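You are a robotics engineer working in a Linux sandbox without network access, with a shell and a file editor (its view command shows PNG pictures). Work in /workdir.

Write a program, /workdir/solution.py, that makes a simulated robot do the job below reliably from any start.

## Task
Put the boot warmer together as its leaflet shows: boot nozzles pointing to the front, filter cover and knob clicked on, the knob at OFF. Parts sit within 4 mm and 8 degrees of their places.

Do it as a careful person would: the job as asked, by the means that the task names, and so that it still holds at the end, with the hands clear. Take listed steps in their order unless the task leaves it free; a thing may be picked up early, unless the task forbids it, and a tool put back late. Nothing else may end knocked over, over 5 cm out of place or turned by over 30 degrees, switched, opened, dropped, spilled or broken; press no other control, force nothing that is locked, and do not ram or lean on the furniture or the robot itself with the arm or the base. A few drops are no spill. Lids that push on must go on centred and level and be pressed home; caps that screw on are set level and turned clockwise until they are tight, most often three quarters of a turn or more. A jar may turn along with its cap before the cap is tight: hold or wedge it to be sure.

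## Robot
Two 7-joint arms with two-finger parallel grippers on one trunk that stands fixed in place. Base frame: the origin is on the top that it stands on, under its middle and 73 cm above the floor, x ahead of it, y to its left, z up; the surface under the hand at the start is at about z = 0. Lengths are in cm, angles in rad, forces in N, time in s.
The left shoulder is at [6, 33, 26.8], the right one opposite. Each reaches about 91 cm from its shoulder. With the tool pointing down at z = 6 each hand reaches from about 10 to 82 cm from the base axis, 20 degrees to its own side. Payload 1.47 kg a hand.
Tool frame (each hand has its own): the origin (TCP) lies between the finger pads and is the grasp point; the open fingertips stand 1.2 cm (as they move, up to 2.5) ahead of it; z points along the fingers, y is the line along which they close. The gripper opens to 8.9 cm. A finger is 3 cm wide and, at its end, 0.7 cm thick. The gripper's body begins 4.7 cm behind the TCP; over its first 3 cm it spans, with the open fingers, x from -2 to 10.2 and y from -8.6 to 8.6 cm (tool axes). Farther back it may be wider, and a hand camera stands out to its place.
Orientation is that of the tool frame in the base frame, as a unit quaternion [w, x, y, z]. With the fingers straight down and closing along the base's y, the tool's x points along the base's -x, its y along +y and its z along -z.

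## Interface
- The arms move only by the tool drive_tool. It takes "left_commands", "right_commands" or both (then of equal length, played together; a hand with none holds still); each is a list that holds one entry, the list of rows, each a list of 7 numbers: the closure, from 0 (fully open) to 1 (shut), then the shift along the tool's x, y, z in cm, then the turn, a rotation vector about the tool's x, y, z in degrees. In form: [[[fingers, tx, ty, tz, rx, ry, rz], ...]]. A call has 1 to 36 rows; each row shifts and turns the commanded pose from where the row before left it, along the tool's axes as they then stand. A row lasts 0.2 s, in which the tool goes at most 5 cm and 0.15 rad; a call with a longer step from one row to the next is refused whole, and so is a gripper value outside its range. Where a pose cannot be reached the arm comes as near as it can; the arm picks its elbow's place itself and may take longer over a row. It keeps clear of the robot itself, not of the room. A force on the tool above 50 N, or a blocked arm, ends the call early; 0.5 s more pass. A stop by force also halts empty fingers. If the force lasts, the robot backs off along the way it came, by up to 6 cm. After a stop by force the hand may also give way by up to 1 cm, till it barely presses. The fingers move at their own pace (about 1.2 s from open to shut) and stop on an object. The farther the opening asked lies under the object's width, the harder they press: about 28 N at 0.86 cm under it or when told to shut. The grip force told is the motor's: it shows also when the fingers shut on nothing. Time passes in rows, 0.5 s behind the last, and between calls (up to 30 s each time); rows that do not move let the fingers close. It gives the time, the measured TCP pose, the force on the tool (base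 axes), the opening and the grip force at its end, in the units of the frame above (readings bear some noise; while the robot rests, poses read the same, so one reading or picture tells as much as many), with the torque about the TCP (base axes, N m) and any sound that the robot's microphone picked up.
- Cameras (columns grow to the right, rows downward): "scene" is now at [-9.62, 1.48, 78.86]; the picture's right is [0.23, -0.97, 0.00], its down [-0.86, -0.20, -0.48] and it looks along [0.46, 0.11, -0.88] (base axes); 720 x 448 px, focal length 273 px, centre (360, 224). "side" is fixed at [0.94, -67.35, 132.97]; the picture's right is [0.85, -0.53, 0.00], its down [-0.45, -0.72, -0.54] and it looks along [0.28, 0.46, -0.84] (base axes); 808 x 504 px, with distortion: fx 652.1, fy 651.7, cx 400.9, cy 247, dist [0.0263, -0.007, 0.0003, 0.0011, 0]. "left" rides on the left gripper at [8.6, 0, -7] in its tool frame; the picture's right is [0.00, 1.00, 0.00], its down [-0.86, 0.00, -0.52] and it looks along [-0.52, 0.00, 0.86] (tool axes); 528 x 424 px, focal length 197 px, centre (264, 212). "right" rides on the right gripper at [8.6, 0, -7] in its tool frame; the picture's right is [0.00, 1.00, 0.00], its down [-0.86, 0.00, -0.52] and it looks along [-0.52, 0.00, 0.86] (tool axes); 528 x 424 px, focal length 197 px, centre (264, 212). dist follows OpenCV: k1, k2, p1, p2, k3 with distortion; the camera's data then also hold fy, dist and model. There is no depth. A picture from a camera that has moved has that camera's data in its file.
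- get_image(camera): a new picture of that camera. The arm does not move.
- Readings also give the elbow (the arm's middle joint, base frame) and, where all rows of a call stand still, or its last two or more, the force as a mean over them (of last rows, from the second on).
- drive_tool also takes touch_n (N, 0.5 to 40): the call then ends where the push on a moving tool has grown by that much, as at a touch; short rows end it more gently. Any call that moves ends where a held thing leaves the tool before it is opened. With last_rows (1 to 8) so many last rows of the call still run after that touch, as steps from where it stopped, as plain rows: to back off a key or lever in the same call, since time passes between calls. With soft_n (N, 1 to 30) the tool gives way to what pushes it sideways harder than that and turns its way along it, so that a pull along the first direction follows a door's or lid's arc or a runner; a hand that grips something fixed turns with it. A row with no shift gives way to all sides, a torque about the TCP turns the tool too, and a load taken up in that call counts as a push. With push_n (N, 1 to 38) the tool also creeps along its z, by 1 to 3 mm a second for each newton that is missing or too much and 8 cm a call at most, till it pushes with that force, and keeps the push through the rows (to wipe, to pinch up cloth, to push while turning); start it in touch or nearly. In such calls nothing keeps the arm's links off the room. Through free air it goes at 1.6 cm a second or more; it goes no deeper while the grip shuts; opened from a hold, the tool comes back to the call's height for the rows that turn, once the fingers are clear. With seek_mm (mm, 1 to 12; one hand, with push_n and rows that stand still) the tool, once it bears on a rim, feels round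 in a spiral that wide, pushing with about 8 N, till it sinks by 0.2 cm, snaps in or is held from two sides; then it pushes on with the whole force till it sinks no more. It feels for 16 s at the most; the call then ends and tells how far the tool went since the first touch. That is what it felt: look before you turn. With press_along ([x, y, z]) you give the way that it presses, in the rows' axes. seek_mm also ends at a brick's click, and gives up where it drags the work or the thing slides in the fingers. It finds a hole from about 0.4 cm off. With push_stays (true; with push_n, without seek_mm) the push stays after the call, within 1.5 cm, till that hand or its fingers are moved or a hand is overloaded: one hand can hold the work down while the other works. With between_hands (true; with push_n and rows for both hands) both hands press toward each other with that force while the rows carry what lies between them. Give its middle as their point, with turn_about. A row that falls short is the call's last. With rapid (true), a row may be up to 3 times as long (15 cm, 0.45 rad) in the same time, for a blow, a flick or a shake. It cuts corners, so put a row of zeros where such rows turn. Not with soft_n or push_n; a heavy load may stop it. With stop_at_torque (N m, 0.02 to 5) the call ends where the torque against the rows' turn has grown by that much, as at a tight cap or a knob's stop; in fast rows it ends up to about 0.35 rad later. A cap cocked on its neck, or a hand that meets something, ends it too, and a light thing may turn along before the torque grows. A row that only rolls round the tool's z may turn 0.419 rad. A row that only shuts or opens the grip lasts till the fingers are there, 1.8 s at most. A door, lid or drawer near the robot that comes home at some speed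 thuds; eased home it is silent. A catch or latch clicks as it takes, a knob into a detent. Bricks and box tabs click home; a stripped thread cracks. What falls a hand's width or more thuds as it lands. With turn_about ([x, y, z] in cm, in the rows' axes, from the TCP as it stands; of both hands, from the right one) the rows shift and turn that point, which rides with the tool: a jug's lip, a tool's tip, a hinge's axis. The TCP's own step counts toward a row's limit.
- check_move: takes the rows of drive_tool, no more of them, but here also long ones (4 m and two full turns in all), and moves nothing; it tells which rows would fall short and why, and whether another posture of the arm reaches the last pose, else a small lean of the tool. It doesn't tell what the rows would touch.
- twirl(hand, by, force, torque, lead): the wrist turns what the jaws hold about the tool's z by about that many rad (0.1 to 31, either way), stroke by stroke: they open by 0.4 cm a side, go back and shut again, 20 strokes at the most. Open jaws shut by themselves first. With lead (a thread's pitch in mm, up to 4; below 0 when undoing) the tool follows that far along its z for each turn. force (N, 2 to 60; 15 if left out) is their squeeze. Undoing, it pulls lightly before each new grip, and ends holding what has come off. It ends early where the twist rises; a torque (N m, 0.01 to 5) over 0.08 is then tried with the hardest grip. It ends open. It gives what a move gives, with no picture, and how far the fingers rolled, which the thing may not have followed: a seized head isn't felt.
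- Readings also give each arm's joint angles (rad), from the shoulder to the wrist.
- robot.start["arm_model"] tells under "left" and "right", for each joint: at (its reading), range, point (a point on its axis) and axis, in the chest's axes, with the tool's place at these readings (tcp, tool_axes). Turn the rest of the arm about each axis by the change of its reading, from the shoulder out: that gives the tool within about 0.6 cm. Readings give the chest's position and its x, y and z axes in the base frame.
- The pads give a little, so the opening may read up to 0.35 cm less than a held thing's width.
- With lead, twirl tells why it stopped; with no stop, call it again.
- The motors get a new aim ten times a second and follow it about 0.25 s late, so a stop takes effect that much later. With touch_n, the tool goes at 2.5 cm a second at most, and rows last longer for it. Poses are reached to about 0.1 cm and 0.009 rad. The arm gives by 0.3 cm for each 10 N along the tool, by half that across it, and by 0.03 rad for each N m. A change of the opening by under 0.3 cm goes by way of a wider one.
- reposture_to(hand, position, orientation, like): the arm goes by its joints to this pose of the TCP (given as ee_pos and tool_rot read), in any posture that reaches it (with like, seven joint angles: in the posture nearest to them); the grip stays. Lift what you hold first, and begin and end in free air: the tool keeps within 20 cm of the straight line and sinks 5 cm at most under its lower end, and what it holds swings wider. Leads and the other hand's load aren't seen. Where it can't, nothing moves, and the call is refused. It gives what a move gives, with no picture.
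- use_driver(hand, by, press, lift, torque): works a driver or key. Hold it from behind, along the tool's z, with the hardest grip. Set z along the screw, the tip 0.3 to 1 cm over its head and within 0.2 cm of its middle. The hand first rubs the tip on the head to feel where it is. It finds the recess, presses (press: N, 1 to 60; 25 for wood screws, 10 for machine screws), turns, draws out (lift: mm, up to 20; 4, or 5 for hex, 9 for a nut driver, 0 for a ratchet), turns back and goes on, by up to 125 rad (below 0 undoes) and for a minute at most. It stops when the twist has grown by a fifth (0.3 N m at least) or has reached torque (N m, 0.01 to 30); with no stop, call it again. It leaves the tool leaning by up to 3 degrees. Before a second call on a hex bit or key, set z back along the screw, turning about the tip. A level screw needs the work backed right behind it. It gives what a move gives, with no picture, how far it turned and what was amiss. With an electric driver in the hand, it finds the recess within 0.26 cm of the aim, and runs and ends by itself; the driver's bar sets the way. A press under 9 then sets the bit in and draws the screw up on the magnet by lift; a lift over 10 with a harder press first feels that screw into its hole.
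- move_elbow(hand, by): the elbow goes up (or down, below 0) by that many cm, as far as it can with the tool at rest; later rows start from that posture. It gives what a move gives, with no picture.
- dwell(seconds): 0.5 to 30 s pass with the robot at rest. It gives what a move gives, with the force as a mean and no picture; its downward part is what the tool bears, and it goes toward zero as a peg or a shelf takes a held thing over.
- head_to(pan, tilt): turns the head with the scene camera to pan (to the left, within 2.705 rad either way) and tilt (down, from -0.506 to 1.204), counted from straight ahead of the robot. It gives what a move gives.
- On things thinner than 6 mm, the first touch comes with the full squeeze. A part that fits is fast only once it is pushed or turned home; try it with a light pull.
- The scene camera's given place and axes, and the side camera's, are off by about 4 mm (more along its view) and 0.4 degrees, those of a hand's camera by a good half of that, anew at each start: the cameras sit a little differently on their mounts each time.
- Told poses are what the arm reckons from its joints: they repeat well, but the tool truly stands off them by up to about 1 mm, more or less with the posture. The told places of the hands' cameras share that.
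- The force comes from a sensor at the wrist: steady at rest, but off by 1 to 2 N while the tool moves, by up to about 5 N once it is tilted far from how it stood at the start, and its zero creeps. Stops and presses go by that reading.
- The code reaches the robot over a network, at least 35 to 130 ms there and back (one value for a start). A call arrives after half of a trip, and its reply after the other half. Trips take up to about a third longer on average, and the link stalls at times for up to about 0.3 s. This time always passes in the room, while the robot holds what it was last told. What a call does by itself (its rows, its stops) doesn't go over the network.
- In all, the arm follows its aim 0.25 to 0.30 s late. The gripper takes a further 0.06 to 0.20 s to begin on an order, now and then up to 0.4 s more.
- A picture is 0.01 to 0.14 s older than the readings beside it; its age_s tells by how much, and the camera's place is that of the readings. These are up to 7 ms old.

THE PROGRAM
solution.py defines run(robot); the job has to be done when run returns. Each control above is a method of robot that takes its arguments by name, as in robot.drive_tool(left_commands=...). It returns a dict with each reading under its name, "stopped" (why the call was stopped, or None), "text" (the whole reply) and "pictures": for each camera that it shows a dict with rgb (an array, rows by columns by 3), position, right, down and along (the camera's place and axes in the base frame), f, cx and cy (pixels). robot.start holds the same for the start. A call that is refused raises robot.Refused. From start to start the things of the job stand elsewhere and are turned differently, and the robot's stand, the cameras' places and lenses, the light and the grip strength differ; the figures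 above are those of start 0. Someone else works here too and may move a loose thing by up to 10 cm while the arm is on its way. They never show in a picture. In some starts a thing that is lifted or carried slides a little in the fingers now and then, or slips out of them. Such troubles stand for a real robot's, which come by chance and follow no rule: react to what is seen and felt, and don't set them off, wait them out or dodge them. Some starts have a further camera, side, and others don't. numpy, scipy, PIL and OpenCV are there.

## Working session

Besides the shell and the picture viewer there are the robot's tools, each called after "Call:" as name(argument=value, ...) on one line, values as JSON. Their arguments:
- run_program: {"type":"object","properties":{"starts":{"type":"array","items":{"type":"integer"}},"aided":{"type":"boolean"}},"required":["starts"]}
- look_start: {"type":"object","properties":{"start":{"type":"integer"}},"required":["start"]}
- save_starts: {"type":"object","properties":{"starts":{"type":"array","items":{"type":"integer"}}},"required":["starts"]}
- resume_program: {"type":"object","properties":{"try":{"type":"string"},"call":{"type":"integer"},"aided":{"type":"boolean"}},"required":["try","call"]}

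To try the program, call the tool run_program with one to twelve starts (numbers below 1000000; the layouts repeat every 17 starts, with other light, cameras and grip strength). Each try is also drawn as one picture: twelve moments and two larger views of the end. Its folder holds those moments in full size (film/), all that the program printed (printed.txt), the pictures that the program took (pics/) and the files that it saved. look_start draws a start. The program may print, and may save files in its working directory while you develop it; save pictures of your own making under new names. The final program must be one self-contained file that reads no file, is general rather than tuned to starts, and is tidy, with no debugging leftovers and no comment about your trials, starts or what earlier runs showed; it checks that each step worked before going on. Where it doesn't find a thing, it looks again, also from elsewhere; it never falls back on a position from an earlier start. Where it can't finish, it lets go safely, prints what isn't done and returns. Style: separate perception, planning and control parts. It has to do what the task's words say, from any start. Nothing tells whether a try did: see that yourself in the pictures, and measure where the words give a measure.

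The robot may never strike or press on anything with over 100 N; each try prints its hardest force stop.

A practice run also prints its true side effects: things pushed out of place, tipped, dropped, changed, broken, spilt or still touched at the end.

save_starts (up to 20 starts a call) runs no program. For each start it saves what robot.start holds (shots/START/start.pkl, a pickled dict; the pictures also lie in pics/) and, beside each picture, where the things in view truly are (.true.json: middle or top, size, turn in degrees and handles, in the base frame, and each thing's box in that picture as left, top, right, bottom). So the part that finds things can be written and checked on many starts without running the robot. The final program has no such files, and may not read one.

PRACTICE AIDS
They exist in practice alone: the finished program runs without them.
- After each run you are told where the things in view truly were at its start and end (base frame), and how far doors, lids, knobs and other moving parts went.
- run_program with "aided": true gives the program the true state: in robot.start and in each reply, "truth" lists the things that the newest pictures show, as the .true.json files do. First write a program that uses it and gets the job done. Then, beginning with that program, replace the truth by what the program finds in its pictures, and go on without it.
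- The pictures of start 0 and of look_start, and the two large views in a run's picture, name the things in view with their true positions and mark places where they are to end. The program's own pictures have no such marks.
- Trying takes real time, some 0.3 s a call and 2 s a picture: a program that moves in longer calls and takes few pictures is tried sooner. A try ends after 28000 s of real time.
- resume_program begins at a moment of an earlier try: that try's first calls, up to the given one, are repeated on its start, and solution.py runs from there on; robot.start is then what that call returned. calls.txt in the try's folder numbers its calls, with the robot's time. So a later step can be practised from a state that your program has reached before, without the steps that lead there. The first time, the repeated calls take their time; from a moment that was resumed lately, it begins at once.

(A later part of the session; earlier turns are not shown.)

Call:
run_program(starts=[221,222,223,224,227,228,229,230,232,233,236,237], aided=true)

```text
start 221: the program ran to its end; ended at 965 s after 472 calls; force stops 0; side effects: none; picture: runs/024_start221/film.png
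truly, at the start (base frame, cm): boot tube middle [35.2, 55.4, 2.1], turned 162.0 degrees; boot tube middle [46.5, -18.3, 6.6], turned 61.0 degrees; boot tube middle [52.1, 31.8, 6.6], turned -54.0 degrees; boot tube middle [46.8, -32.4, 6.6], turned -164.0 degrees; boot nozzle middle [38.0, 41.0, 4.7], turned -90.0 degrees; glove tube middle [34.1, 28.6, 6.0], turned 112.0 degrees; glove paddle middle [32.8, 21.3, 6.0], turned -61.0 degrees; boot nozzle middle [38.0, -37.0, 4.7], turned -90.0 degrees; glove tube middle [57.8, -22.5, 4.8], turned 78.0 degrees; glove paddle middle [64.7, -36.8, 1.3], turned -103.0 degrees; air filter middle [27.4, 36.5, 3.7], turned -90.0 degrees; drip trough middle [22.5, -26.5, 2.4], turned -34.0 degrees; filter cover middle [27.4, 25.0, 2.3], turned -90.0 degrees; timer knob middle [26.7, -39.2, 2.2], turned -65.0 degrees; boot warmer base middle [34.4, 2.0, 5.3], turned -90.0 degrees; boot warmer board middle [37.9, 2.0, 1.4], turned -90.0 degrees
truly, at the end (base frame, cm): boot tube middle [41.1, -3.2, 20.0], turned 0.0 degrees; boot tube middle [40.9, 7.2, 11.4], turned 90.0 degrees; boot tube middle [40.9, 7.2, 20.0], turned -90.0 degrees; boot tube middle [41.0, -3.2, 11.4], turned -90.0 degrees; boot nozzle middle [39.0, 7.1, 26.7], turned -90.0 degrees; glove tube middle [35.4, 14.2, 10.8], turned -180.0 degrees; glove paddle middle [35.4, 14.1, 18.2], turned -90.0 degrees; boot nozzle middle [39.2, -3.3, 26.7], turned -90.0 degrees; glove tube middle [35.4, -10.2, 10.8], turned 89.0 degrees; glove paddle middle [35.3, -10.2, 18.2], turned -91.0 degrees; air filter middle [33.9, 6.2, 7.3], turned -90.0 degrees; drip trough middle [27.6, 1.9, 8.4], turned 90.0 degrees; filter cover middle [33.9, 6.2, 9.3], turned -90.0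 degrees; timer knob middle [33.9, -3.2, 9.2], turned -90.0 degrees; ball holder middle [10.9, -68.0, 1.3], turned -90.0 degrees; dryer ball middle [28.2, -61.1, 2.6], turned -176.0 degrees
Setback: the left hand didn't get through: stopped in row 5 (left hand): the held thing left the tool; the commanded pose is now the measured one.
The boot warmer is put together.
[115 views, 2465s, cpu 388s]

start 222: the program ran to its end; ended at 780 s after 404 calls; force stops 0; side effects: none; picture: runs/024_start222/film.png
truly, at the start (base frame, cm): boot tube middle [49.5, -5.6, 6.6], turned -174.0 degrees; boot tube middle [36.3, -61.4, 2.1], turned -2.0 degrees; boot tube middle [48.5, 13.2, 6.6], turned -26.0 degrees; boot tube middle [48.8, -29.5, 6.6], turned 31.0 degrees; boot nozzle middle [38.0, 31.0, 4.7], turned -90.0 degrees; glove tube middle [36.1, 10.9, 6.0], turned -157.0 degrees; glove paddle middle [29.3, 37.5, 4.8], turned 32.0 degrees; boot nozzle middle [38.0, -47.0, 4.7], turned -90.0 degrees; glove tube middle [18.8, -27.7, 4.8], turned -50.0 degrees; glove paddle middle [49.9, -18.8, 6.0], turned 61.0 degrees; air filter middle [27.4, 26.5, 3.7], turned -90.0 degrees; drip trough middle [21.6, -38.5, 2.4], turned -148.0 degrees; filter cover middle [28.9, 15.1, 2.3], turned -113.0 degrees; timer knob middle [27.8, -51.0, 2.2], turned 120.0 degrees; boot warmer base middle [34.4, -8.0, 5.3], turned -90.0 degrees; boot warmer board middle [37.9, -8.0, 1.4], turned -90.0 degrees
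truly, at the end (base frame, cm): boot tube middle [40.9, -2.8, 11.4], turned -180.0 degrees; boot tube middle [40.9, -13.2, 20.0], turned 179.0 degrees; boot tube middle [40.9, -2.8, 20.0], turned 0.0 degrees; boot tube middle [41.0, -13.2, 11.4], turned 89.0 degrees; boot nozzle middle [39.0, -13.2, 26.7], turned -91.0 degrees; glove tube middle [35.4, 4.2, 10.8], turned -89.0 degrees; glove paddle middle [35.4, 4.2, 18.2], turned 91.0 degrees; boot nozzle middle [39.0, -2.8, 26.7], turned -90.0 degrees; glove tube middle [35.4, -20.2, 10.8], turned -180.0 degrees; glove paddle middle [35.4, -20.2, 18.2], turned 90.0 degrees; air filter middle [33.9, -3.8, 7.3], turned -90.0 degrees; drip trough middle [27.6, -8.0, 8.4], turned -90.0 degrees; filter cover middle [33.9, -3.8, 9.3], turned -90.0 degrees; timer knob middle [33.9, -13.2, 9.2], turned -90.0 degrees; dryer ball middle [28.2, -71.1, 2.6], turned -176.0 degrees; ball holder middle [10.9, -78.0, 1.3], turned -90.0 degrees
The boot warmer is put together.
[96 views, 2077s, cpu 244s]

start 223: the program ran to its end; ended at 762 s after 402 calls; force stops 0; side effects: none; picture: runs/024_start223/film.png
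truly, at the start (base frame, cm): boot tube middle [57.8, 34.2, 5.4], turned -13.0 degrees; boot tube middle [19.0, -9.0, 5.4], turned -152.0 degrees; boot tube middle [48.6, 23.7, 6.6], turned -70.0 degrees; boot tube middle [38.3, -45.6, 5.4], turned -18.0 degrees; boot nozzle middle [38.0, 41.0, 4.7], turned -90.0 degrees; glove tube middle [50.6, 14.6, 6.0], turned 91.0 degrees; glove paddle middle [17.2, 25.7, 4.8], turned 117.0 degrees; boot nozzle middle [38.0, -37.0, 4.7], turned -90.0 degrees; glove tube middle [19.5, -23.9, 4.8], turned 98.0 degrees; glove paddle middle [44.4, -17.9, 6.0], turned -48.0 degrees; air filter middle [27.4, 36.5, 3.7], turned -90.0 degrees; drip trough middle [26.7, -25.3, 2.4], turned -90.0 degrees; filter cover middle [27.6, 23.4, 2.3], turned -141.0 degrees; timer knob middle [26.7, -39.2, 2.2], turned -65.0 degrees; boot warmer base middle [34.4, 2.0, 5.3], turned -90.0 degrees; boot warmer leaflet middle [64.7, 2.0, 13.3], turned -90.0 degrees
truly, at the end (base frame, cm): boot tube middle [41.0, -3.2, 11.4], turned -90.0 degrees; boot tube middle [40.9, -3.2, 20.0], turned -180.0 degrees; boot tube middle [41.0, 7.2, 11.4], turned -90.0 degrees; boot tube middle [41.0, 7.3, 20.0], turned 90.0 degrees; boot nozzle middle [39.0, -3.2, 26.7], turned -90.0 degrees; glove tube middle [35.4, 14.2, 10.8], turned 90.0 degrees; glove paddle middle [35.5, -10.2, 18.2], turned 89.0 degrees; boot nozzle middle [39.1, 7.3, 26.7], turned -90.0 degrees; glove tube middle [35.4, -10.2, 10.8], turned 0.0 degrees; glove paddle middle [35.5, 14.1, 18.2], turned 89.0 degrees; air filter middle [34.0, 6.2, 7.3], turned -90.0 degrees; drip trough middle [27.6, 2.1, 8.4], turned -90.0 degrees; filter cover middle [33.9, 6.2, 9.3], turned -90.0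 degrees; timer knob middle [33.9, -3.2, 9.2], turned -90.0 degrees; ball holder middle [10.9, -68.0, 1.3], turned -90.0 degrees; dryer ball middle [28.2, -61.1, 2.6], turned -176.0 degrees
Setback: the fingers met something by the timer knob.
The boot warmer is put together.
[93 views, 2085s, cpu 270s]

start 224: the program ran to its end; ended at 1148 s after 509 calls; force stops 0; side effects: none; picture: runs/024_start224/film.png
truly, at the start (base frame, cm): boot tube middle [45.9, 38.2, 6.6], turned -15.0 degrees; boot tube middle [34.4, -20.0, 6.6], turned -79.0 degrees; boot tube middle [62.6, 47.7, 2.1], turned 106.0 degrees; boot tube middle [27.2, -35.9, 5.4], turned 152.0 degrees; boot nozzle middle [38.0, 51.0, 4.7], turned -90.0 degrees; glove tube middle [15.2, 25.5, 1.5], turned -95.0 degrees; glove paddle middle [18.7, 36.5, 4.8], turned 77.0 degrees; boot nozzle middle [38.0, -27.0, 4.7], turned -90.0 degrees; glove tube middle [51.7, -2.9, 6.0], turned 82.0 degrees; glove paddle middle [60.5, -22.9, 1.3], turned -98.0 degrees; air filter middle [27.4, 46.5, 3.7], turned -90.0 degrees; drip trough middle [19.4, -3.8, 1.9], turned -84.0 degrees; filter cover middle [27.4, 35.0, 2.3], turned -90.0 degrees; timer knob middle [25.8, -27.9, 2.2], turned 112.0 degrees; dryer ball middle [36.0, -55.2, 2.6], turned -35.0 degrees; dryer ball middle [28.2, -51.1, 2.6], turned -176.0 degrees
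truly, at the end (base frame, cm): boot tube middle [41.0, 17.2, 11.4], turned -1.0 degrees; boot tube middle [40.9, 6.8, 11.4], turned -90.0 degrees; boot tube middle [40.9, 6.9, 20.0], turned 179.0 degrees; boot tube middle [41.0, 17.3, 20.0], turned 89.0 degrees; boot nozzle middle [39.1, 17.3, 26.7], turned -91.0 degrees; glove tube middle [35.4, -0.2, 10.8], turned 90.0 degrees; glove paddle middle [35.4, 24.3, 18.2], turned 90.0 degrees; boot nozzle middle [39.0, 6.9, 26.7], turned -91.0 degrees; glove tube middle [35.4, 24.2, 10.8], turned -90.0 degrees; glove paddle middle [35.4, -0.2, 18.2], turned -90.0 degrees; air filter middle [33.9, 16.2, 7.3], turned -90.0 degrees; drip trough middle [27.6, 12.1, 8.4], turned -90.0 degrees; filter cover middle [33.9, 16.2, 9.3], turned 90.0 degrees; timer knob middle [33.9, 6.8, 9.2], turned -90.0 degrees; ball holder middle [10.9, -58.0, 1.3], turned -90.0 degrees; dryer ball middle [28.7, -59.7, 2.6], turned 137.0 degrees
The boot warmer is put together.
[126 views, 2959s, cpu 507s]

start 227: the program ran to its end; ended at 418 s after 177 calls; force stops 0; side effects: none; picture: runs/024_start227/film.png
truly, at the start (base frame, cm): boot tube middle [46.3, 31.5, 6.6], turned -126.0 degrees; boot tube middle [49.1, -28.7, 6.6], turned 13.0 degrees; boot tube middle [11.0, 20.7, 2.1], turned -168.0 degrees; boot tube middle [49.5, -36.0, 6.6], turned -149.0 degrees; boot nozzle middle [38.0, 41.0, 4.7], turned -90.0 degrees; glove tube middle [21.5, 33.0, 6.0], turned -116.0 degrees; glove paddle middle [26.0, 52.3, 1.3], turned -3.0 degrees; boot nozzle middle [38.0, -37.0, 4.7], turned -90.0 degrees; glove tube middle [57.4, -33.7, 4.8], turned 119.0 degrees; glove paddle middle [26.3, -19.5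, 6.0], turned -124.0 degrees; air filter middle [27.4, 36.5, 3.7], turned -90.0 degrees; drip trough middle [17.1, -18.6, 1.2], turned 90.0 degrees; filter cover middle [27.4, 25.0, 2.3], turned -90.0 degrees; timer knob middle [26.7, -39.2, 2.2], turned -65.0 degrees; boot warmer base middle [34.4, 2.0, 5.3], turned -90.0 degrees; boot warmer board middle [37.9, 2.0, 1.4], turned -90.0 degrees
truly, at the end (base frame, cm): boot tube middle [46.3, 31.5, 6.6], turned -126.0 degrees; boot tube middle [49.1, -28.7, 6.6], turned 13.0 degrees; boot tube middle [11.0, 20.7, 2.1], turned -168.0 degrees; boot tube middle [49.5, -36.0, 6.6], turned -149.0 degrees; boot nozzle middle [38.0, 41.0, 4.7], turned -90.0 degrees; glove tube middle [21.5, 33.0, 6.0], turned -116.0 degrees; glove paddle middle [26.0, 52.3, 1.3], turned -3.0 degrees; boot nozzle middle [38.0, -37.0, 4.7], turned -90.0 degrees; glove tube middle [57.4, -33.7, 4.8], turned 119.0 degrees; glove paddle middle [26.3, -19.5, 6.0], turned -124.0 degrees; air filter middle [33.9, 6.2, 7.3], turned -90.0 degrees; drip trough middle [17.1, -18.6, 1.2], turned 90.0 degrees; filter cover middle [33.9, 6.2, 9.3], turned -90.0 degrees; timer knob middle [33.9, -3.2, 9.2], turned -89.0 degrees; ball holder middle [10.9, -68.0, 1.3], turned -90.0 degrees; dryer ball middle [28.2, -61.1, 2.6], turned -176.0 degrees
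Setback: the fingers missed the drip trough.
Stopped because there is no way to take the drip trough. Not done: drip trough, left lower boot tube, right lower boot tube, left upper boot tube, right upper boot tube, left boot nozzle, right boot nozzle, left glove tube, right glove tube, left glove paddle, right glove paddle.
[57 views, 2357s, cpu 670s]

start 228: the program ran to its end; ended at 998 s after 532 calls; force stops 0; side effects: none; picture: runs/024_start228/film.png
truly, at the start (base frame, cm): boot tube middle [47.6, 38.6, 6.6], turned 141.0 degrees; boot tube middle [44.3, -27.8, 6.6], turned -53.0 degrees; boot tube middle [49.8, 16.2, 6.6], turned -114.0 degrees; boot tube middle [52.0, -27.0, 6.6], turned -5.0 degrees; boot nozzle middle [38.0, 41.0, 4.7], turned -90.0 degrees; glove tube middle [57.4, 38.2, 4.8], turned -106.0 degrees; glove paddle middle [48.5, 7.7, 6.0], turned 171.0 degrees; boot nozzle middle [38.0, -37.0, 4.7], turned -90.0 degrees; glove tube middle [26.0, -47.0, 4.8], turned -44.0 degrees; glove paddle middle [52.8, -37.1, 6.0], turned 147.0 degrees; air filter middle [27.4, 36.5, 3.7], turned -90.0 degrees; drip trough middle [22.3, -25.0, 2.4], turned -55.0 degrees; filter cover middle [29.2, 24.5, 2.3], turned -123.0 degrees; timer knob middle [28.9, -41.2, 2.2], turned -94.0 degrees; boot warmer base middle [34.4, 2.0, 5.3], turned -90.0 degrees; boot warmer board middle [37.9, 2.0, 1.4], turned -90.0 degrees
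truly, at the end (base frame, cm): boot tube middle [41.0, -3.1, 20.0], turned 89.0 degrees; boot tube middle [41.0, -3.2, 11.4], turned 0.0 degrees; boot tube middle [41.0, 7.2, 20.0], turned -89.0 degrees; boot tube middle [41.0, 7.2, 11.4], turned 0.0 degrees; boot nozzle middle [39.1, 7.2, 26.7], turned -89.0 degrees; glove tube middle [35.4, 14.2, 10.8], turned -90.0 degrees; glove paddle middle [35.4, -10.2, 18.2], turned 90.0 degrees; boot nozzle middle [39.1, -3.1, 26.7], turned -91.0 degrees; glove tube middle [35.4, -10.2, 10.8], turned -90.0 degrees; glove paddle middle [35.4, 14.3, 18.2], turned -90.0 degrees; air filter middle [34.0, 6.2, 7.3], turned -90.0 degrees; drip trough middle [27.7, 2.1, 8.4], turned 90.0 degrees; filter cover middle [33.9, 6.2, 9.3], turned -90.0 degrees; timer knob middle [33.9, -3.2, 9.2], turned -91.0 degrees; ball holder middle [10.9, -68.0, 1.3], turned -90.0 degrees; dryer ball middle [28.2, -61.1, 2.6], turned -176.0 degrees
The boot warmer is put together.
[167 views, 2697s, cpu 432s]

start 229: the program ran to its end; ended at 1067 s after 482 calls; force stops 0; side effects: none; picture: runs/024_start229/film.png
truly, at the start (base frame, cm): boot tube middle [50.6, 15.1, 6.6], turned -79.0 degrees; boot tube middle [46.0, -31.5, 6.6], turned 38.0 degrees; boot tube middle [34.4, 16.6, 6.6], turned 0.0 degrees; boot tube middle [50.6, -6.6, 6.6], turned -14.0 degrees; boot nozzle middle [38.0, 36.0, 4.7], turned -90.0 degrees; glove tube middle [35.3, 26.7, 6.0], turned 14.0 degrees; glove paddle middle [32.9, 44.4, 4.8], turned -65.0 degrees; boot nozzle middle [38.0, -42.0, 4.7], turned -90.0 degrees; glove tube middle [48.5, -12.7, 6.0], turned -95.0 degrees; glove paddle middle [59.4, -35.0, 1.3],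 turned 68.0 degrees; air filter middle [26.9, 33.0, 3.7], turned 83.0 degrees; drip trough middle [23.4, -29.4, 2.4], turned 33.0 degrees; filter cover middle [27.4, 20.0, 2.3], turned -90.0 degrees; timer knob middle [26.7, -44.2, 2.2], turned -65.0 degrees; boot warmer base middle [34.4, -3.0, 5.3], turned -90.0 degrees; boot warmer board middle [37.9, -3.0, 1.4], turned -90.0 degrees
truly, at the end (base frame, cm): boot tube middle [41.0, 2.2, 20.0], turned -90.0 degrees; boot tube middle [41.0, -8.2, 11.4], turned 90.0 degrees; boot tube middle [41.0, -8.1, 20.0], turned 0.0 degrees; boot tube middle [41.0, 2.2, 11.4], turned 0.0 degrees; boot nozzle middle [39.1, 2.1, 26.7], turned -90.0 degrees; glove tube middle [35.4, 9.1, 10.8], turned 90.0 degrees; glove paddle middle [35.5, 9.1, 18.2], turned -90.0 degrees; boot nozzle middle [39.1, -8.1, 26.7], turned -90.0 degrees; glove tube middle [35.4, -15.2, 10.8], turned -90.0 degrees; glove paddle middle [35.3, -15.2, 18.2], turned 90.0 degrees; air filter middle [33.9, 1.1, 7.3], turned 90.0 degrees; drip trough middle [27.6, -2.9, 8.4], turned 90.0 degrees; filter cover middle [33.9, 1.2, 9.3], turned -90.0 degrees; timer knob middle [33.9, -8.2, 9.2], turned -88.0 degrees; dryer ball middle [28.2, -66.1, 2.6], turned -176.0 degrees; ball holder middle [10.9, -73.0, 1.3], turned -90.0 degrees
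Setback: the glove paddle didn't come up.
Setback: the right hand didn't get through: stopped (right hand): the held thing left the tool; the commanded pose is now the measured one.
The boot warmer is put together.
[118 views, 2617s, cpu 412s]

start 230: the program ran to its end; ended at 841 s after 427 calls; force stops 0; side effects: none; picture: runs/024_start230/film.png
truly, at the start (base frame, cm): boot tube middle [56.3, 39.5, 5.4], turned -92.0 degrees; boot tube middle [58.1, -15.2, 5.4], turned -162.0 degrees; boot tube middle [50.2, 14.6, 6.6], turned -3.0 degrees; boot tube middle [11.6, -24.2, 2.1], turned -93.0 degrees; boot nozzle middle [38.0, 51.0, 4.7], turned -90.0 degrees; glove tube middle [33.5, 43.1, 6.0], turned -179.0 degrees; glove paddle middle [36.1, 58.5, 4.8], turned 21.0 degrees; boot nozzle middle [38.0, -27.0, 4.7], turned -90.0 degrees; glove tube middle [33.7, -15.5, 6.0], turned 167.0 degrees; glove paddle middle [49.8, -6.7, 6.0], turned -178.0 degrees; air filter middle [27.4, 46.5, 3.7], turned -90.0 degrees; drip trough middle [16.6, -12.0, 2.0], turned 144.0 degrees; filter cover middle [27.4, 35.0, 2.3], turned -90.0 degrees; timer knob middle [26.7, -29.2, 2.2], turned -65.0 degrees; dryer ball middle [36.0, -55.2, 2.6], turned -35.0 degrees; dryer ball middle [28.2, -51.1, 2.6], turned -176.0 degrees
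truly, at the end (base frame, cm): boot tube middle [40.9, 6.5, 11.4], turned -89.0 degrees; boot tube middle [40.8, 16.9, 20.0], turned -89.0 degrees; boot tube middle [40.7, 16.9, 11.4], turned 1.0 degrees; boot tube middle [40.8, 6.6, 20.0], turned -179.0 degrees; boot nozzle middle [38.9, 16.9, 26.7], turned -89.0 degrees; glove tube middle [35.0, 23.9, 10.8], turned -179.0 degrees; glove paddle middle [35.1, 23.8, 18.2], turned 91.0 degrees; boot nozzle middle [38.9, 6.5, 26.7], turned -89.0 degrees; glove tube middle [35.4, -0.5, 10.8], turned -179.0 degrees; glove paddle middle [35.4, -0.4, 18.2], turned 91.0 degrees; air filter middle [33.7, 15.9, 7.3], turned -89.0 degrees; drip trough middle [27.5, 11.6, 8.4], turned -89.0 degrees; filter cover middle [33.6, 15.9, 9.3], turned 91.0 degrees; timer knob middle [33.8, 6.5, 9.2], turned -89.0 degrees; ball holder middle [10.9, -58.0, 1.3], turned -90.0 degrees; dryer ball middle [28.7, -59.7, 2.6], turned 137.0 degrees
The boot warmer is put together.
[100 views, 2167s, cpu 270s]

start 232: the program ran to its end; ended at 1192 s after 554 calls; force stops 0; side effects: none; picture: runs/024_start232/film.png
truly, at the start (base frame, cm): boot tube middle [44.0, 22.3, 6.6], turned -91.0 degrees; boot tube middle [25.3, -24.3, 6.6], turned -163.0 degrees; boot tube middle [53.2, 37.1, 6.6], turned -26.0 degrees; boot tube middle [32.1, -45.3, 5.4], turned 4.0 degrees; boot nozzle middle [38.0, 41.0, 4.7], turned -90.0 degrees; glove tube middle [35.2, 23.8, 6.0], turned -15.0 degrees; glove paddle middle [30.1, 54.5, 1.3], turned -23.0 degrees; boot nozzle middle [38.0, -37.0, 4.7], turned -90.0 degrees; glove tube middle [17.3, -4.2, 4.8], turned -117.0 degrees; glove paddle middle [33.2, -21.3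, 6.0], turned -100.0 degrees; air filter middle [27.4, 36.5, 3.7], turned -90.0 degrees; drip trough middle [19.0, -41.1, 2.1], turned -124.0 degrees; filter cover middle [27.4, 25.0, 2.3], turned -90.0 degrees; timer knob middle [29.6, -40.2, 2.2], turned 172.0 degrees; boot warmer base middle [34.4, 2.0, 5.3], turned -90.0 degrees; boot warmer board middle [37.9, 2.0, 1.4], turned -90.0 degrees
truly, at the end (base frame, cm): boot tube middle [41.0, -3.1, 11.4], turned -89.0 degrees; boot tube middle [40.9, -3.1, 20.0], turned -179.0 degrees; boot tube middle [41.0, 7.2, 20.0], turned -90.0 degrees; boot tube middle [41.0, 7.3, 11.4], turned 90.0 degrees; boot nozzle middle [39.1, 7.3, 26.7], turned -90.0 degrees; glove tube middle [35.4, -10.1, 10.8], turned -90.0 degrees; glove paddle middle [35.4, -10.1, 18.2], turned -90.0 degrees; boot nozzle middle [39.0, -3.1, 26.7], turned -90.0 degrees; glove tube middle [35.4, 14.2, 10.8], turned -90.0 degrees; glove paddle middle [35.4, 14.2, 18.2], turned -90.0 degrees; air filter middle [33.8, 6.3, 7.3], turned -90.0 degrees; drip trough middle [27.6, 2.1, 8.4], turned -90.0 degrees; filter cover middle [33.9, 6.2, 9.3], turned -90.0 degrees; timer knob middle [33.9, -3.2, 9.2], turned -89.0 degrees; ball holder middle [10.9, -68.0, 1.3], turned -90.0 degrees; dryer ball middle [28.2, -61.1, 2.6], turned -176.0 degrees
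Setback: the right hand didn't get through: stopped (right hand): the held thing left the tool; the commanded pose is now the measured one.
Setback: the left hand didn't get through: stopped in row 3 (left hand): the held thing left the tool; the commanded pose is now the measured one.
Setback: a catch has come undone.
Setback: the fingers met something by the timer knob.
The boot warmer is put together.
[137 views, 2933s, cpu 484s]

start 233: the program ran to its end; ended at 887 s after 442 calls; force stops 0; side effects: none; picture: runs/024_start233/film.png
truly, at the start (base frame, cm): boot tube middle [49.5, 20.8, 6.6], turned 31.0 degrees; boot tube middle [47.2, -61.7, 6.6], turned 170.0 degrees; boot tube middle [10.6, -6.2, 2.1], turned 112.0 degrees; boot tube middle [50.5, -29.7, 6.6], turned 97.0 degrees; boot nozzle middle [38.0, 21.0, 4.7], turned -90.0 degrees; glove tube middle [22.0, 21.0, 6.0], turned 170.0 degrees; glove paddle middle [34.3, 6.0, 6.0], turned -168.0 degrees; boot nozzle middle [38.0, -57.0, 4.7], turned -90.0 degrees; glove tube middle [33.3, -37.0, 6.0], turned -67.0 degrees; glove paddle middle [16.8, -27.8, 4.8], turned -89.0 degrees; air filter middle [27.4, 16.5, 3.7], turned -90.0 degrees; drip trough middle [17.6, -50.9, 2.1], turned 15.0 degrees; filter cover middle [27.4, 5.0, 2.3], turned -90.0 degrees; timer knob middle [26.7, -59.2, 2.2], turned -65.0 degrees; boot warmer base middle [34.4, -18.0, 5.3], turned -90.0 degrees; boot warmer board middle [37.9, -18.0, 1.4], turned -90.0 degrees
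truly, at the end (base frame, cm): boot tube middle [40.9, -12.8, 20.0], turned 0.0 degrees; boot tube middle [41.0, -23.2, 11.4], turned 180.0 degrees; boot tube middle [40.9, -23.3, 20.0], turned 0.0 degrees; boot tube middle [40.9, -12.8, 11.4], turned 90.0 degrees; boot nozzle middle [39.0, -23.3, 26.7], turned -90.0 degrees; glove tube middle [35.4, -30.2, 10.8], turned 90.0 degrees; glove paddle middle [35.4, -5.7, 18.2], turned -90.0 degrees; boot nozzle middle [39.0, -12.9, 26.7], turned -90.0 degrees; glove tube middle [35.4, -5.8, 10.8], turned 0.0 degrees; glove paddle middle [35.4, -30.2, 18.2], turned 90.0 degrees; air filter middle [33.9, -13.8, 7.3], turned -90.0 degrees; drip trough middle [27.6, -17.9, 8.4], turned 90.0 degrees; filter cover middle [33.9, -13.8, 9.3], turned -90.0 degrees; timer knob middle [33.9, -23.2, 9.2], turned -89.0 degrees
Setback: the filter cover isn't as it was.
The boot warmer is put together.
[106 views, 2317s, cpu 320s]

start 236: the program ran to its end; ended at 1114 s after 555 calls; force stops 0; side effects: none; picture: runs/024_start236/film.png
truly, at the start (base frame, cm): boot tube middle [34.9, 39.7, 5.4], turned 5.0 degrees; boot tube middle [18.4, -43.7, 5.4], turned 121.0 degrees; boot tube middle [49.5, -6.8, 6.6], turned 83.0 degrees; boot tube middle [35.1, -55.5, 5.4], turned -169.0 degrees; boot nozzle middle [38.0, 31.0, 4.7], turned -90.0 degrees; glove tube middle [17.2, 19.9, 4.8], turned -154.0 degrees; glove paddle middle [63.6, 16.1, 1.3], turned 102.0 degrees; boot nozzle middle [38.0, -47.0, 4.7], turned -90.0 degrees; glove tube middle [16.4, -26.9, 1.5], turned 124.0 degrees; glove paddle middle [47.2, -38.4, 6.0], turned -81.0 degrees; air filter middle [27.4, 26.5, 3.7], turned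 -90.0 degrees; drip trough middle [26.7, -35.3, 2.4], turned -90.0 degrees; filter cover middle [27.4, 15.0, 2.3], turned -90.0 degrees; timer knob middle [29.5, -49.3, 2.2], turned 151.0 degrees; boot warmer base middle [34.4, -8.0, 5.3], turned -90.0 degrees; boot warmer board middle [37.9, -8.0, 1.4], turned -90.0 degrees
truly, at the end (base frame, cm): boot tube middle [41.1, -2.8, 20.0], turned -90.0 degrees; boot tube middle [40.9, -13.2, 20.0], turned 179.0 degrees; boot tube middle [41.0, -2.8, 11.4], turned 90.0 degrees; boot tube middle [40.9, -13.2, 11.4], turned -91.0 degrees; boot nozzle middle [38.9, -13.2, 26.7], turned -90.0 degrees; glove tube middle [35.5, 4.3, 10.8], turned 90.0 degrees; glove paddle middle [35.2, -20.1, 18.2], turned 89.0 degrees; boot nozzle middle [39.2, -2.8, 26.7], turned -90.0 degrees; glove tube middle [35.3, -20.1, 10.8], turned 89.0 degrees; glove paddle middle [35.5, 4.2, 18.2], turned -90.0 degrees; air filter middle [34.0, -3.8, 7.3], turned -91.0 degrees; drip trough middle [27.6, -7.8, 8.4], turned 90.0 degrees; filter cover middle [33.9, -3.7, 9.3], turned -91.0 degrees; timer knob middle [33.8, -13.1, 9.2], turned -89.0 degrees; dryer ball middle [28.2, -71.1, 2.6], turned -176.0 degrees; ball holder middle [10.9, -78.0, 1.3], turned -90.0 degrees
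Setback: the knob isn't in its place.
The boot warmer is put together.
[133 views, 2649s, cpu 388s]

start 237: the program ran to its end; ended at 1085 s after 524 calls; force stops 0; side effects: none; picture: runs/024_start237/film.png
truly, at the start (base frame, cm): boot tube middle [50.5, 11.6, 6.6], turned -69.0 degrees; boot tube middle [48.6, -45.5, 6.6], turned -178.0 degrees; boot tube middle [50.1, 34.0, 6.6], turned 71.0 degrees; boot tube middle [47.5, -26.5, 6.6], turned 61.0 degrees; boot nozzle middle [38.0, 36.0, 4.7], turned -90.0 degrees; glove tube middle [34.5, 43.5, 4.8], turned -48.0 degrees; glove paddle middle [23.7, 39.1, 6.0], turned -120.0 degrees; boot nozzle middle [38.0, -42.0, 4.7], turned -90.0 degrees; glove tube middle [33.3, -50.6, 4.8], turned -49.0 degrees; glove paddle middle [35.7, -34.8, 6.0], turned -145.0 degrees; air filter middle [27.4, 31.5, 3.7], turned -90.0 degrees; drip trough middle [17.8, -37.1, 1.2], turned -93.0 degrees; filter cover middle [25.5, 19.5, 2.3], turned 40.0 degrees; timer knob middle [26.7, -44.2, 2.2], turned -65.0 degrees; boot warmer base middle [34.4, -3.0, 5.3], turned -90.0 degrees; boot warmer board middle [37.9, -3.0, 1.4], turned -90.0 degrees
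truly, at the end (base frame, cm): boot tube middle [41.0, -8.2, 11.4], turned -90.0 degrees; boot tube middle [40.9, -8.1, 20.0], turned -90.0 degrees; boot tube middle [41.0, 2.2, 20.0], turned 0.0 degrees; boot tube middle [41.0, 2.2, 11.4], turned 90.0 degrees; boot nozzle middle [39.0, -8.1, 26.7], turned -91.0 degrees; glove tube middle [35.4, 9.2, 10.8], turned 0.0 degrees; glove paddle middle [35.3, -15.1, 18.2], turned 90.0 degrees; boot nozzle middle [39.1, 2.2, 26.7], turned -90.0 degrees; glove tube middle [35.4, -15.2, 10.8], turned -90.0 degrees; glove paddle middle [35.4, 9.2, 18.2], turned -90.0 degrees; air filter middle [33.9, 1.3, 7.3], turned -90.0 degrees; drip trough middle [27.6, -2.9, 8.4], turned 90.0 degrees; filter cover middle [33.9, 1.2, 9.3], turned 90.0 degrees; timer knob middle [33.9, -8.2, 9.2], turned -89.0 degrees; dryer ball middle [28.2, -66.1, 2.6], turned -176.0 degrees; ball holder middle [10.9, -73.0, 1.3], turned -90.0 degrees
Setback: the right hand didn't get through: stopped (right hand): the held thing left the tool; the commanded pose is now the measured one.
Setback: the right hand didn't get through: stopped in row 4 (right hand): the held thing left the tool; the commanded pose is now the measured one.
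Setback: the right hand didn't get through: stopped (right hand): the held thing left the tool; the commanded pose is now the measured one.
The boot warmer is put together.
[130 views, 2673s, cpu 380s]
```

```bash
cd /workdir; cat runs/024_start227/log.txt | cut -c1-220 | tail -90
```

```text
  polish drip trough v0,1,2,3 at [ 17.1 -18.7   1.2] q 0.62 n 1261 moved [0.85 3.12] 
  polish drip trough v0,1,2,3 at [ 17.1 -18.7   1.2] q 0.62 n 1261 moved [ 1.88 91.17] 
  polish drip trough v0,1,2,3 at [ 17.1 -18.7   1.2] q 0.62 n 1261 moved [  0.99 177.27] 
  polish drip trough v0,1,2,3 at [ 17.1 -18.7   1.2] q 0.62 n 1260 moved [ 1.71 90.82] 
  find_parts v0,1,2,3 116s thorough False wanted 1 left ['drip trough']
  polish drip trough v0,1,2,3 at [ 17.1 -18.7   1.2] q 0.62 n 1261 moved [0.85 3.12] 
  polish drip trough v0,1,2,3 at [ 17.1 -18.7   1.2] q 0.62 n 1261 moved [  0.99 177.27] 
  find_parts v0,1,2,3 93s thorough True wanted 1 left ['drip trough']
PLAN air filter #48 32s: left air filter [27.2 36.7  3.7] cost 5.4 w 6.6 slant 15/15 pt [-1.   0.   4.9] goal [33.9  6.2  4.7] back False
  polish air filter v20 at [27.3 36.5  3.7] q 0.80 n 179 moved [0.13 0.35] err [-0.13  0.03  0.  ] yaw 0/0 tilt 0.1/0
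  polish air filter v20,21 at [27.3 36.5  3.7] q 0.81 n 486 moved [0.02 0.67] err [-0.11  0.02  0.01] yaw -0/0 tilt 0.1/0
    #54 t112 l touch_n=6 [26.66 36.58  7.36] F [0.2 0.3 0.1] gap 7.99  
  grip gap 6.59 F [-0.1  0.3  0.3]
  held air filter v22 q 0.84 n 390 in tool [ 0.03  0.01 -0.2 ] [-0.1 -0.1 -0.2] err [0.06 0.   0.06] yaw 0/0 tilt 0.3/0
  base v22 q 0.83 n 477 at [34.38  2.06  1.22] -0.18 [[34.4, 2.0, 5.3]]
  insert: home [33.15  6.26 10.76]
    #62 t126 l touch_n=5 [33.16  6.23 15.23] F [0.  0.6 0.1] gap 6.59  
    #63 t131 l touch_n=5 [33.13  6.24 10.91] F [0.  0.2 1. ] gap 6.59  TOUCH
    #64 t132 l touch_n=10 [33.18  6.2  10.89] F [0.  0.4 0.6] gap 6.59  TOUCH
  inserted 0.12589924428457522
  base v23 q 0.79 n 682 at [34.35  2.05  1.2 ] -0.15 [[34.4, 2.0, 5.3]]
  standing air filter v23 q 0.61 n 88 moved [-0.02 -0.05  0.  ] [ 0.   0.6 -0.1] err [-0.05 -0.   -0.04] yaw -0/0 tilt 0.7/0
  misfit air filter 0.12
PLAN filter cover #67 2s: right filter cover [27.4 25.2  2.3] cost 1.2 w 3.0 slant 0/0 pt [0.  0.  1.2] goal [33.9  6.2  8.2] back False
  polish filter cover v24 at [27.4 25.   2.3] q 0.83 n 142 moved [0.21 0.18] err [-0.04 -0.02 -0.  ] yaw 0/0 tilt 0.0/0
  polish filter cover v24,25 at [27.4 25.   2.3] q 0.86 n 340 moved [0.02 0.16] err [-0.03 -0.04  0.01] yaw 0/0 tilt 0.0/0
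    #78 t158 r touch_n=6 [27.39 25.02  4.31] F [0.3 0.2 0. ] gap 4.4  
  grip gap 3.0 F [0.3 0.1 0.1]
  held filter cover v26 q 0.89 n 211 in tool [-0.02 -0.04  0.07] [-0.2 -0.2 -0.3] err [-0.05  0.03 -0.01] yaw 0/0 tilt 0.4/0
  base v26 q 0.87 n 417 at [34.37  2.    1.18] 0.22 [[34.4, 2.0, 5.3]]
  insert: home [33.91  6.2  11.32]
    #86 t169 r touch_n=5 [33.89  6.28 13.6 ] F [ 0.2  0.1 -0.3] gap 3.0  
    #87 t172 r touch_n=5 [33.91  6.22 11.37] F [ 0.5  0.5 -1.8] gap 3.0 snap TOUCH
    #88 t174 r touch_n=10 [33.91  6.22 11.37] F [-0.3 -0.5  0.1] gap 3.0  TOUCH
  inserted 0
  base v27 q 0.86 n 381 at [34.36  1.99  1.17] 0.22 [[34.4, 2.0, 5.3]]
  standing filter cover v27 q 0.86 n 144 moved [-0.01 -0.03  0.01] [-0.7 -0.2 -0.1] err [-0.06 -0.05 -0.02] yaw 0/0 tilt 0.6/0
  misfit filter cover 0.11
PLAN knob #91 7s: right timer knob [ 26.7 -39.2   2.1] cost 2.0 w 3.1 slant 15/15 pt [-0.4  0.4  1.2] goal [33.9 -3.2  8.2] back False
  polish timer knob v28 at [ 26.7 -39.2   2.1] q 0.63 n 42 moved [0.05 0.48] err [-0.01  0.01 -0.05] yaw 25/25 tilt 0.0/0
  polish timer knob v28,29 at [ 26.7 -39.2   2.1] q 0.68 n 108 moved [0.04 0.09] err [-0.04 -0.   -0.05] yaw 25/25 tilt 0.0/0
    #99 t191 r touch_n=6 [ 26.57 -39.16   4.14] F [-0.4  0.2  0.2] gap 4.4  
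  grip gap 3.03 F [-0.6  0.2  0.3]
  held timer knob v30 q 0.62 n 66 in tool [-0.03  0.05  0.08] [ 0.8  0.6 -0.2] err [-0.04 -0.02 -0.04] yaw 0/1 tilt 1.0/0
  base v30 q 0.87 n 434 at [34.31  1.99  1.2 ] 0.26 [[34.4, 2.0, 5.3]]
  insert: home [33.88 -3.15 11.26]
    #107 t203 r touch_n=5 [33.94 -3.17 12.97] F [-0.7  0.5 -0.1] gap 3.03  
    #108 t206 r touch_n=5 [33.86 -3.12 11.17] F [ 0.2  0.8 -2.1] gap 3.03 snap TOUCH
    #109 t208 r touch_n=10 [33.87 -3.11 11.15] F [-0.7  0.6  0. ] gap 3.03  TOUCH
  inserted 0
  base v31 q 0.86 n 436 at [34.32  1.99  1.2 ] 0.28 [[34.4, 2.0, 5.3]]
  standing timer knob v31 q 0.55 n 42 moved [-0.   -0.01 -0.  ] [0.  0.2 1.7] err [-0.05 -0.03 -0.06] yaw 2/1 tilt 0.2/0
  misfit knob 0.21
    repos r like [-0.32 -0.01  0.    1.75  0.03  1.3  -0.33] got [-0.08 -0.01 -0.24  1.75  0.04  1.3  -0.33]
    repos l like [-0.39  0.04  0.    1.7   0.04  1.31 -0.4 ] got [-0.17  0.04 -0.23  1.69  0.06  1.31 -0.41]
  polish drip trough v32,33,34,35 at [ 17.1 -18.6   1.2] q 0.59 n 913 moved [0.87 2.99] 
  polish drip trough v32,33,34,35 at [ 17.1 -18.6   1.2] q 0.58 n 912 moved [  1.39 177.26] 
  find_parts v32,33,34,35 177s thorough False wanted 1 left ['drip trough']
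  polish drip trough v32,33,34,35 at [ 17.1 -18.6   1.2] q 0.59 n 913 moved [0.87 2.99] 
  polish drip trough v32,33,34,35 at [ 17.1 -18.6   1.2] q 0.58 n 912 moved [  1.39 177.26] 
  find_parts v32,33,34,35 141s thorough False wanted 1 left ['drip trough']
  polish drip trough v32,33,34,35 at [ 18.2 -18.7   3.7] q 0.60 n 754 moved [  0.65 175.87] 
  polish drip trough v32,33,34,35 at [ 17.1 -18.6   1.2] q 0.59 n 913 moved [ 1.49 70.03] 
  polish drip trough v32,33,34,35 at [ 17.1 -18.6   1.2] q 0.59 n 913 moved [0.87 2.99] 
  polish drip trough v32,33,34,35 at [ 17.1 -18.6   1.2] q 0.58 n 912 moved [  1.39 177.26] 
  polish drip trough v32,33,34,35 at [ 18.4 -18.7   4.2] q 0.64 n 689 moved [  2.05 169.93] 
  polish drip trough v32,33,34,35 at [ 17.1 -18.6   1.2] q 0.59 n 913 moved [ 1.23 51.65] 
  polish drip trough v32,33,34,35 at [41.2  3.9 10.7] q 0.35 n 558 moved [ 1.42 38.92] 
  find_parts v32,33,34,35 387s thorough True wanted 1 left []
PLAN drip trough #139 61s: DETOUR right drip trough [41.2  3.9 10.7] cost 12.6 w 4.4 slant 45/46 pt [0.  0.4 1.4] goal [ 57.9 -51.1   9. ] back False
INSPECT [41.17  3.88 10.69]
  base v44,45,46 q 0.82 n 986 at [34.34  2.1   1.18] -0.10 [[34.4, 2.0, 5.3]]
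  polish drip trough v44,45,46 at [41.9  4.2  7.5] q 0.72 n 158 moved [ 3.31 44.28] err [24.83 22.75  6.28] yaw 180/180 tilt 135.0/0
PLAN drip trough #145 2s: DRAG left drip trough [41.9  4.2  7.5] cost 0.1 w 0 slant 0/0 pt [-1.4  0.  -0.4] goal [50.3 -3.6  8.3] back False
  polish drip trough v47 at [43.7 -1.1 11.1] q 0.75 n 403 moved [ 6.6  32.45] err [26.64 17.55  9.91] yaw -175/180 tilt 102.6/0
  polish drip trough v47,48 at [41.9  2.1  7.6] q 0.63 n 193 moved [2.05 1.58] err [24.81 20.71  6.4 ] yaw 180/180 tilt 136.6/0
    #152 t324 l touch_n=2 [41.77  4.18 10.51] F [-0.6  0.5  0.6] gap 0.0  TOUCH
    #153 t329 l push_n=5 [50.89 -3.56  8.04] F [0.1 0.1 0. ] gap 0.0  
INSPECT [51.13 -3.56  7.48]
  base v49,50,51 q 0.78 n 1009 at [34.34  2.13  1.16] -0.15 [[34.4, 2.0, 5.3]]
  polish drip trough v49,50,51 at [55.3  3.1  3.3] q 0.62 n 497 moved [  8.92 129.01] err [38.21 21.7   2.08] yaw 173/180 tilt 96.0/0
PLAN drip trough #160 1s: DRAG left drip trough [55.3  3.1  3.3] cost 0.3 w 0 slant 15/15 pt [ 3.3 -0.7  1.8] goal [52.7  1.7  3.4] back False
  polish drip trough v52 at [55.2  2.1  4.5] q 0.78 n 270 moved [ 1.62 12.1 ] err [38.11 20.67  3.33] yaw 113/180 tilt 95.6/0
  polish drip trough v52,53 at [55.3  5.2  3.6] q 0.68 n 591 moved [2.08 2.34] err [38.18 23.76  2.4 ] yaw 150/180 tilt 94.6/0
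    #167 t392 l touch_n=2 [54.99  2.65  7.03] F [-0.3  0.1  0.1] gap 0.0  
RECOVER #167 the fingers missed the drip trough [55.33  3.1   3.3 ]
INSPECT [55.33  3.1   3.3 ]
  base v54,55,56 q 0.76 n 872 at [34.28  2.11  1.18] -0.17 [[34.4, 2.0, 5.3]]
  polish drip trough v54,55,56 at [56.5  6.7  2.2] q 0.52 n 453 moved [3.98 5.59] err [39.44 25.33  0.99] yaw -2/180 tilt 89.5/0
PLAN drip trough #175 1s: None
```

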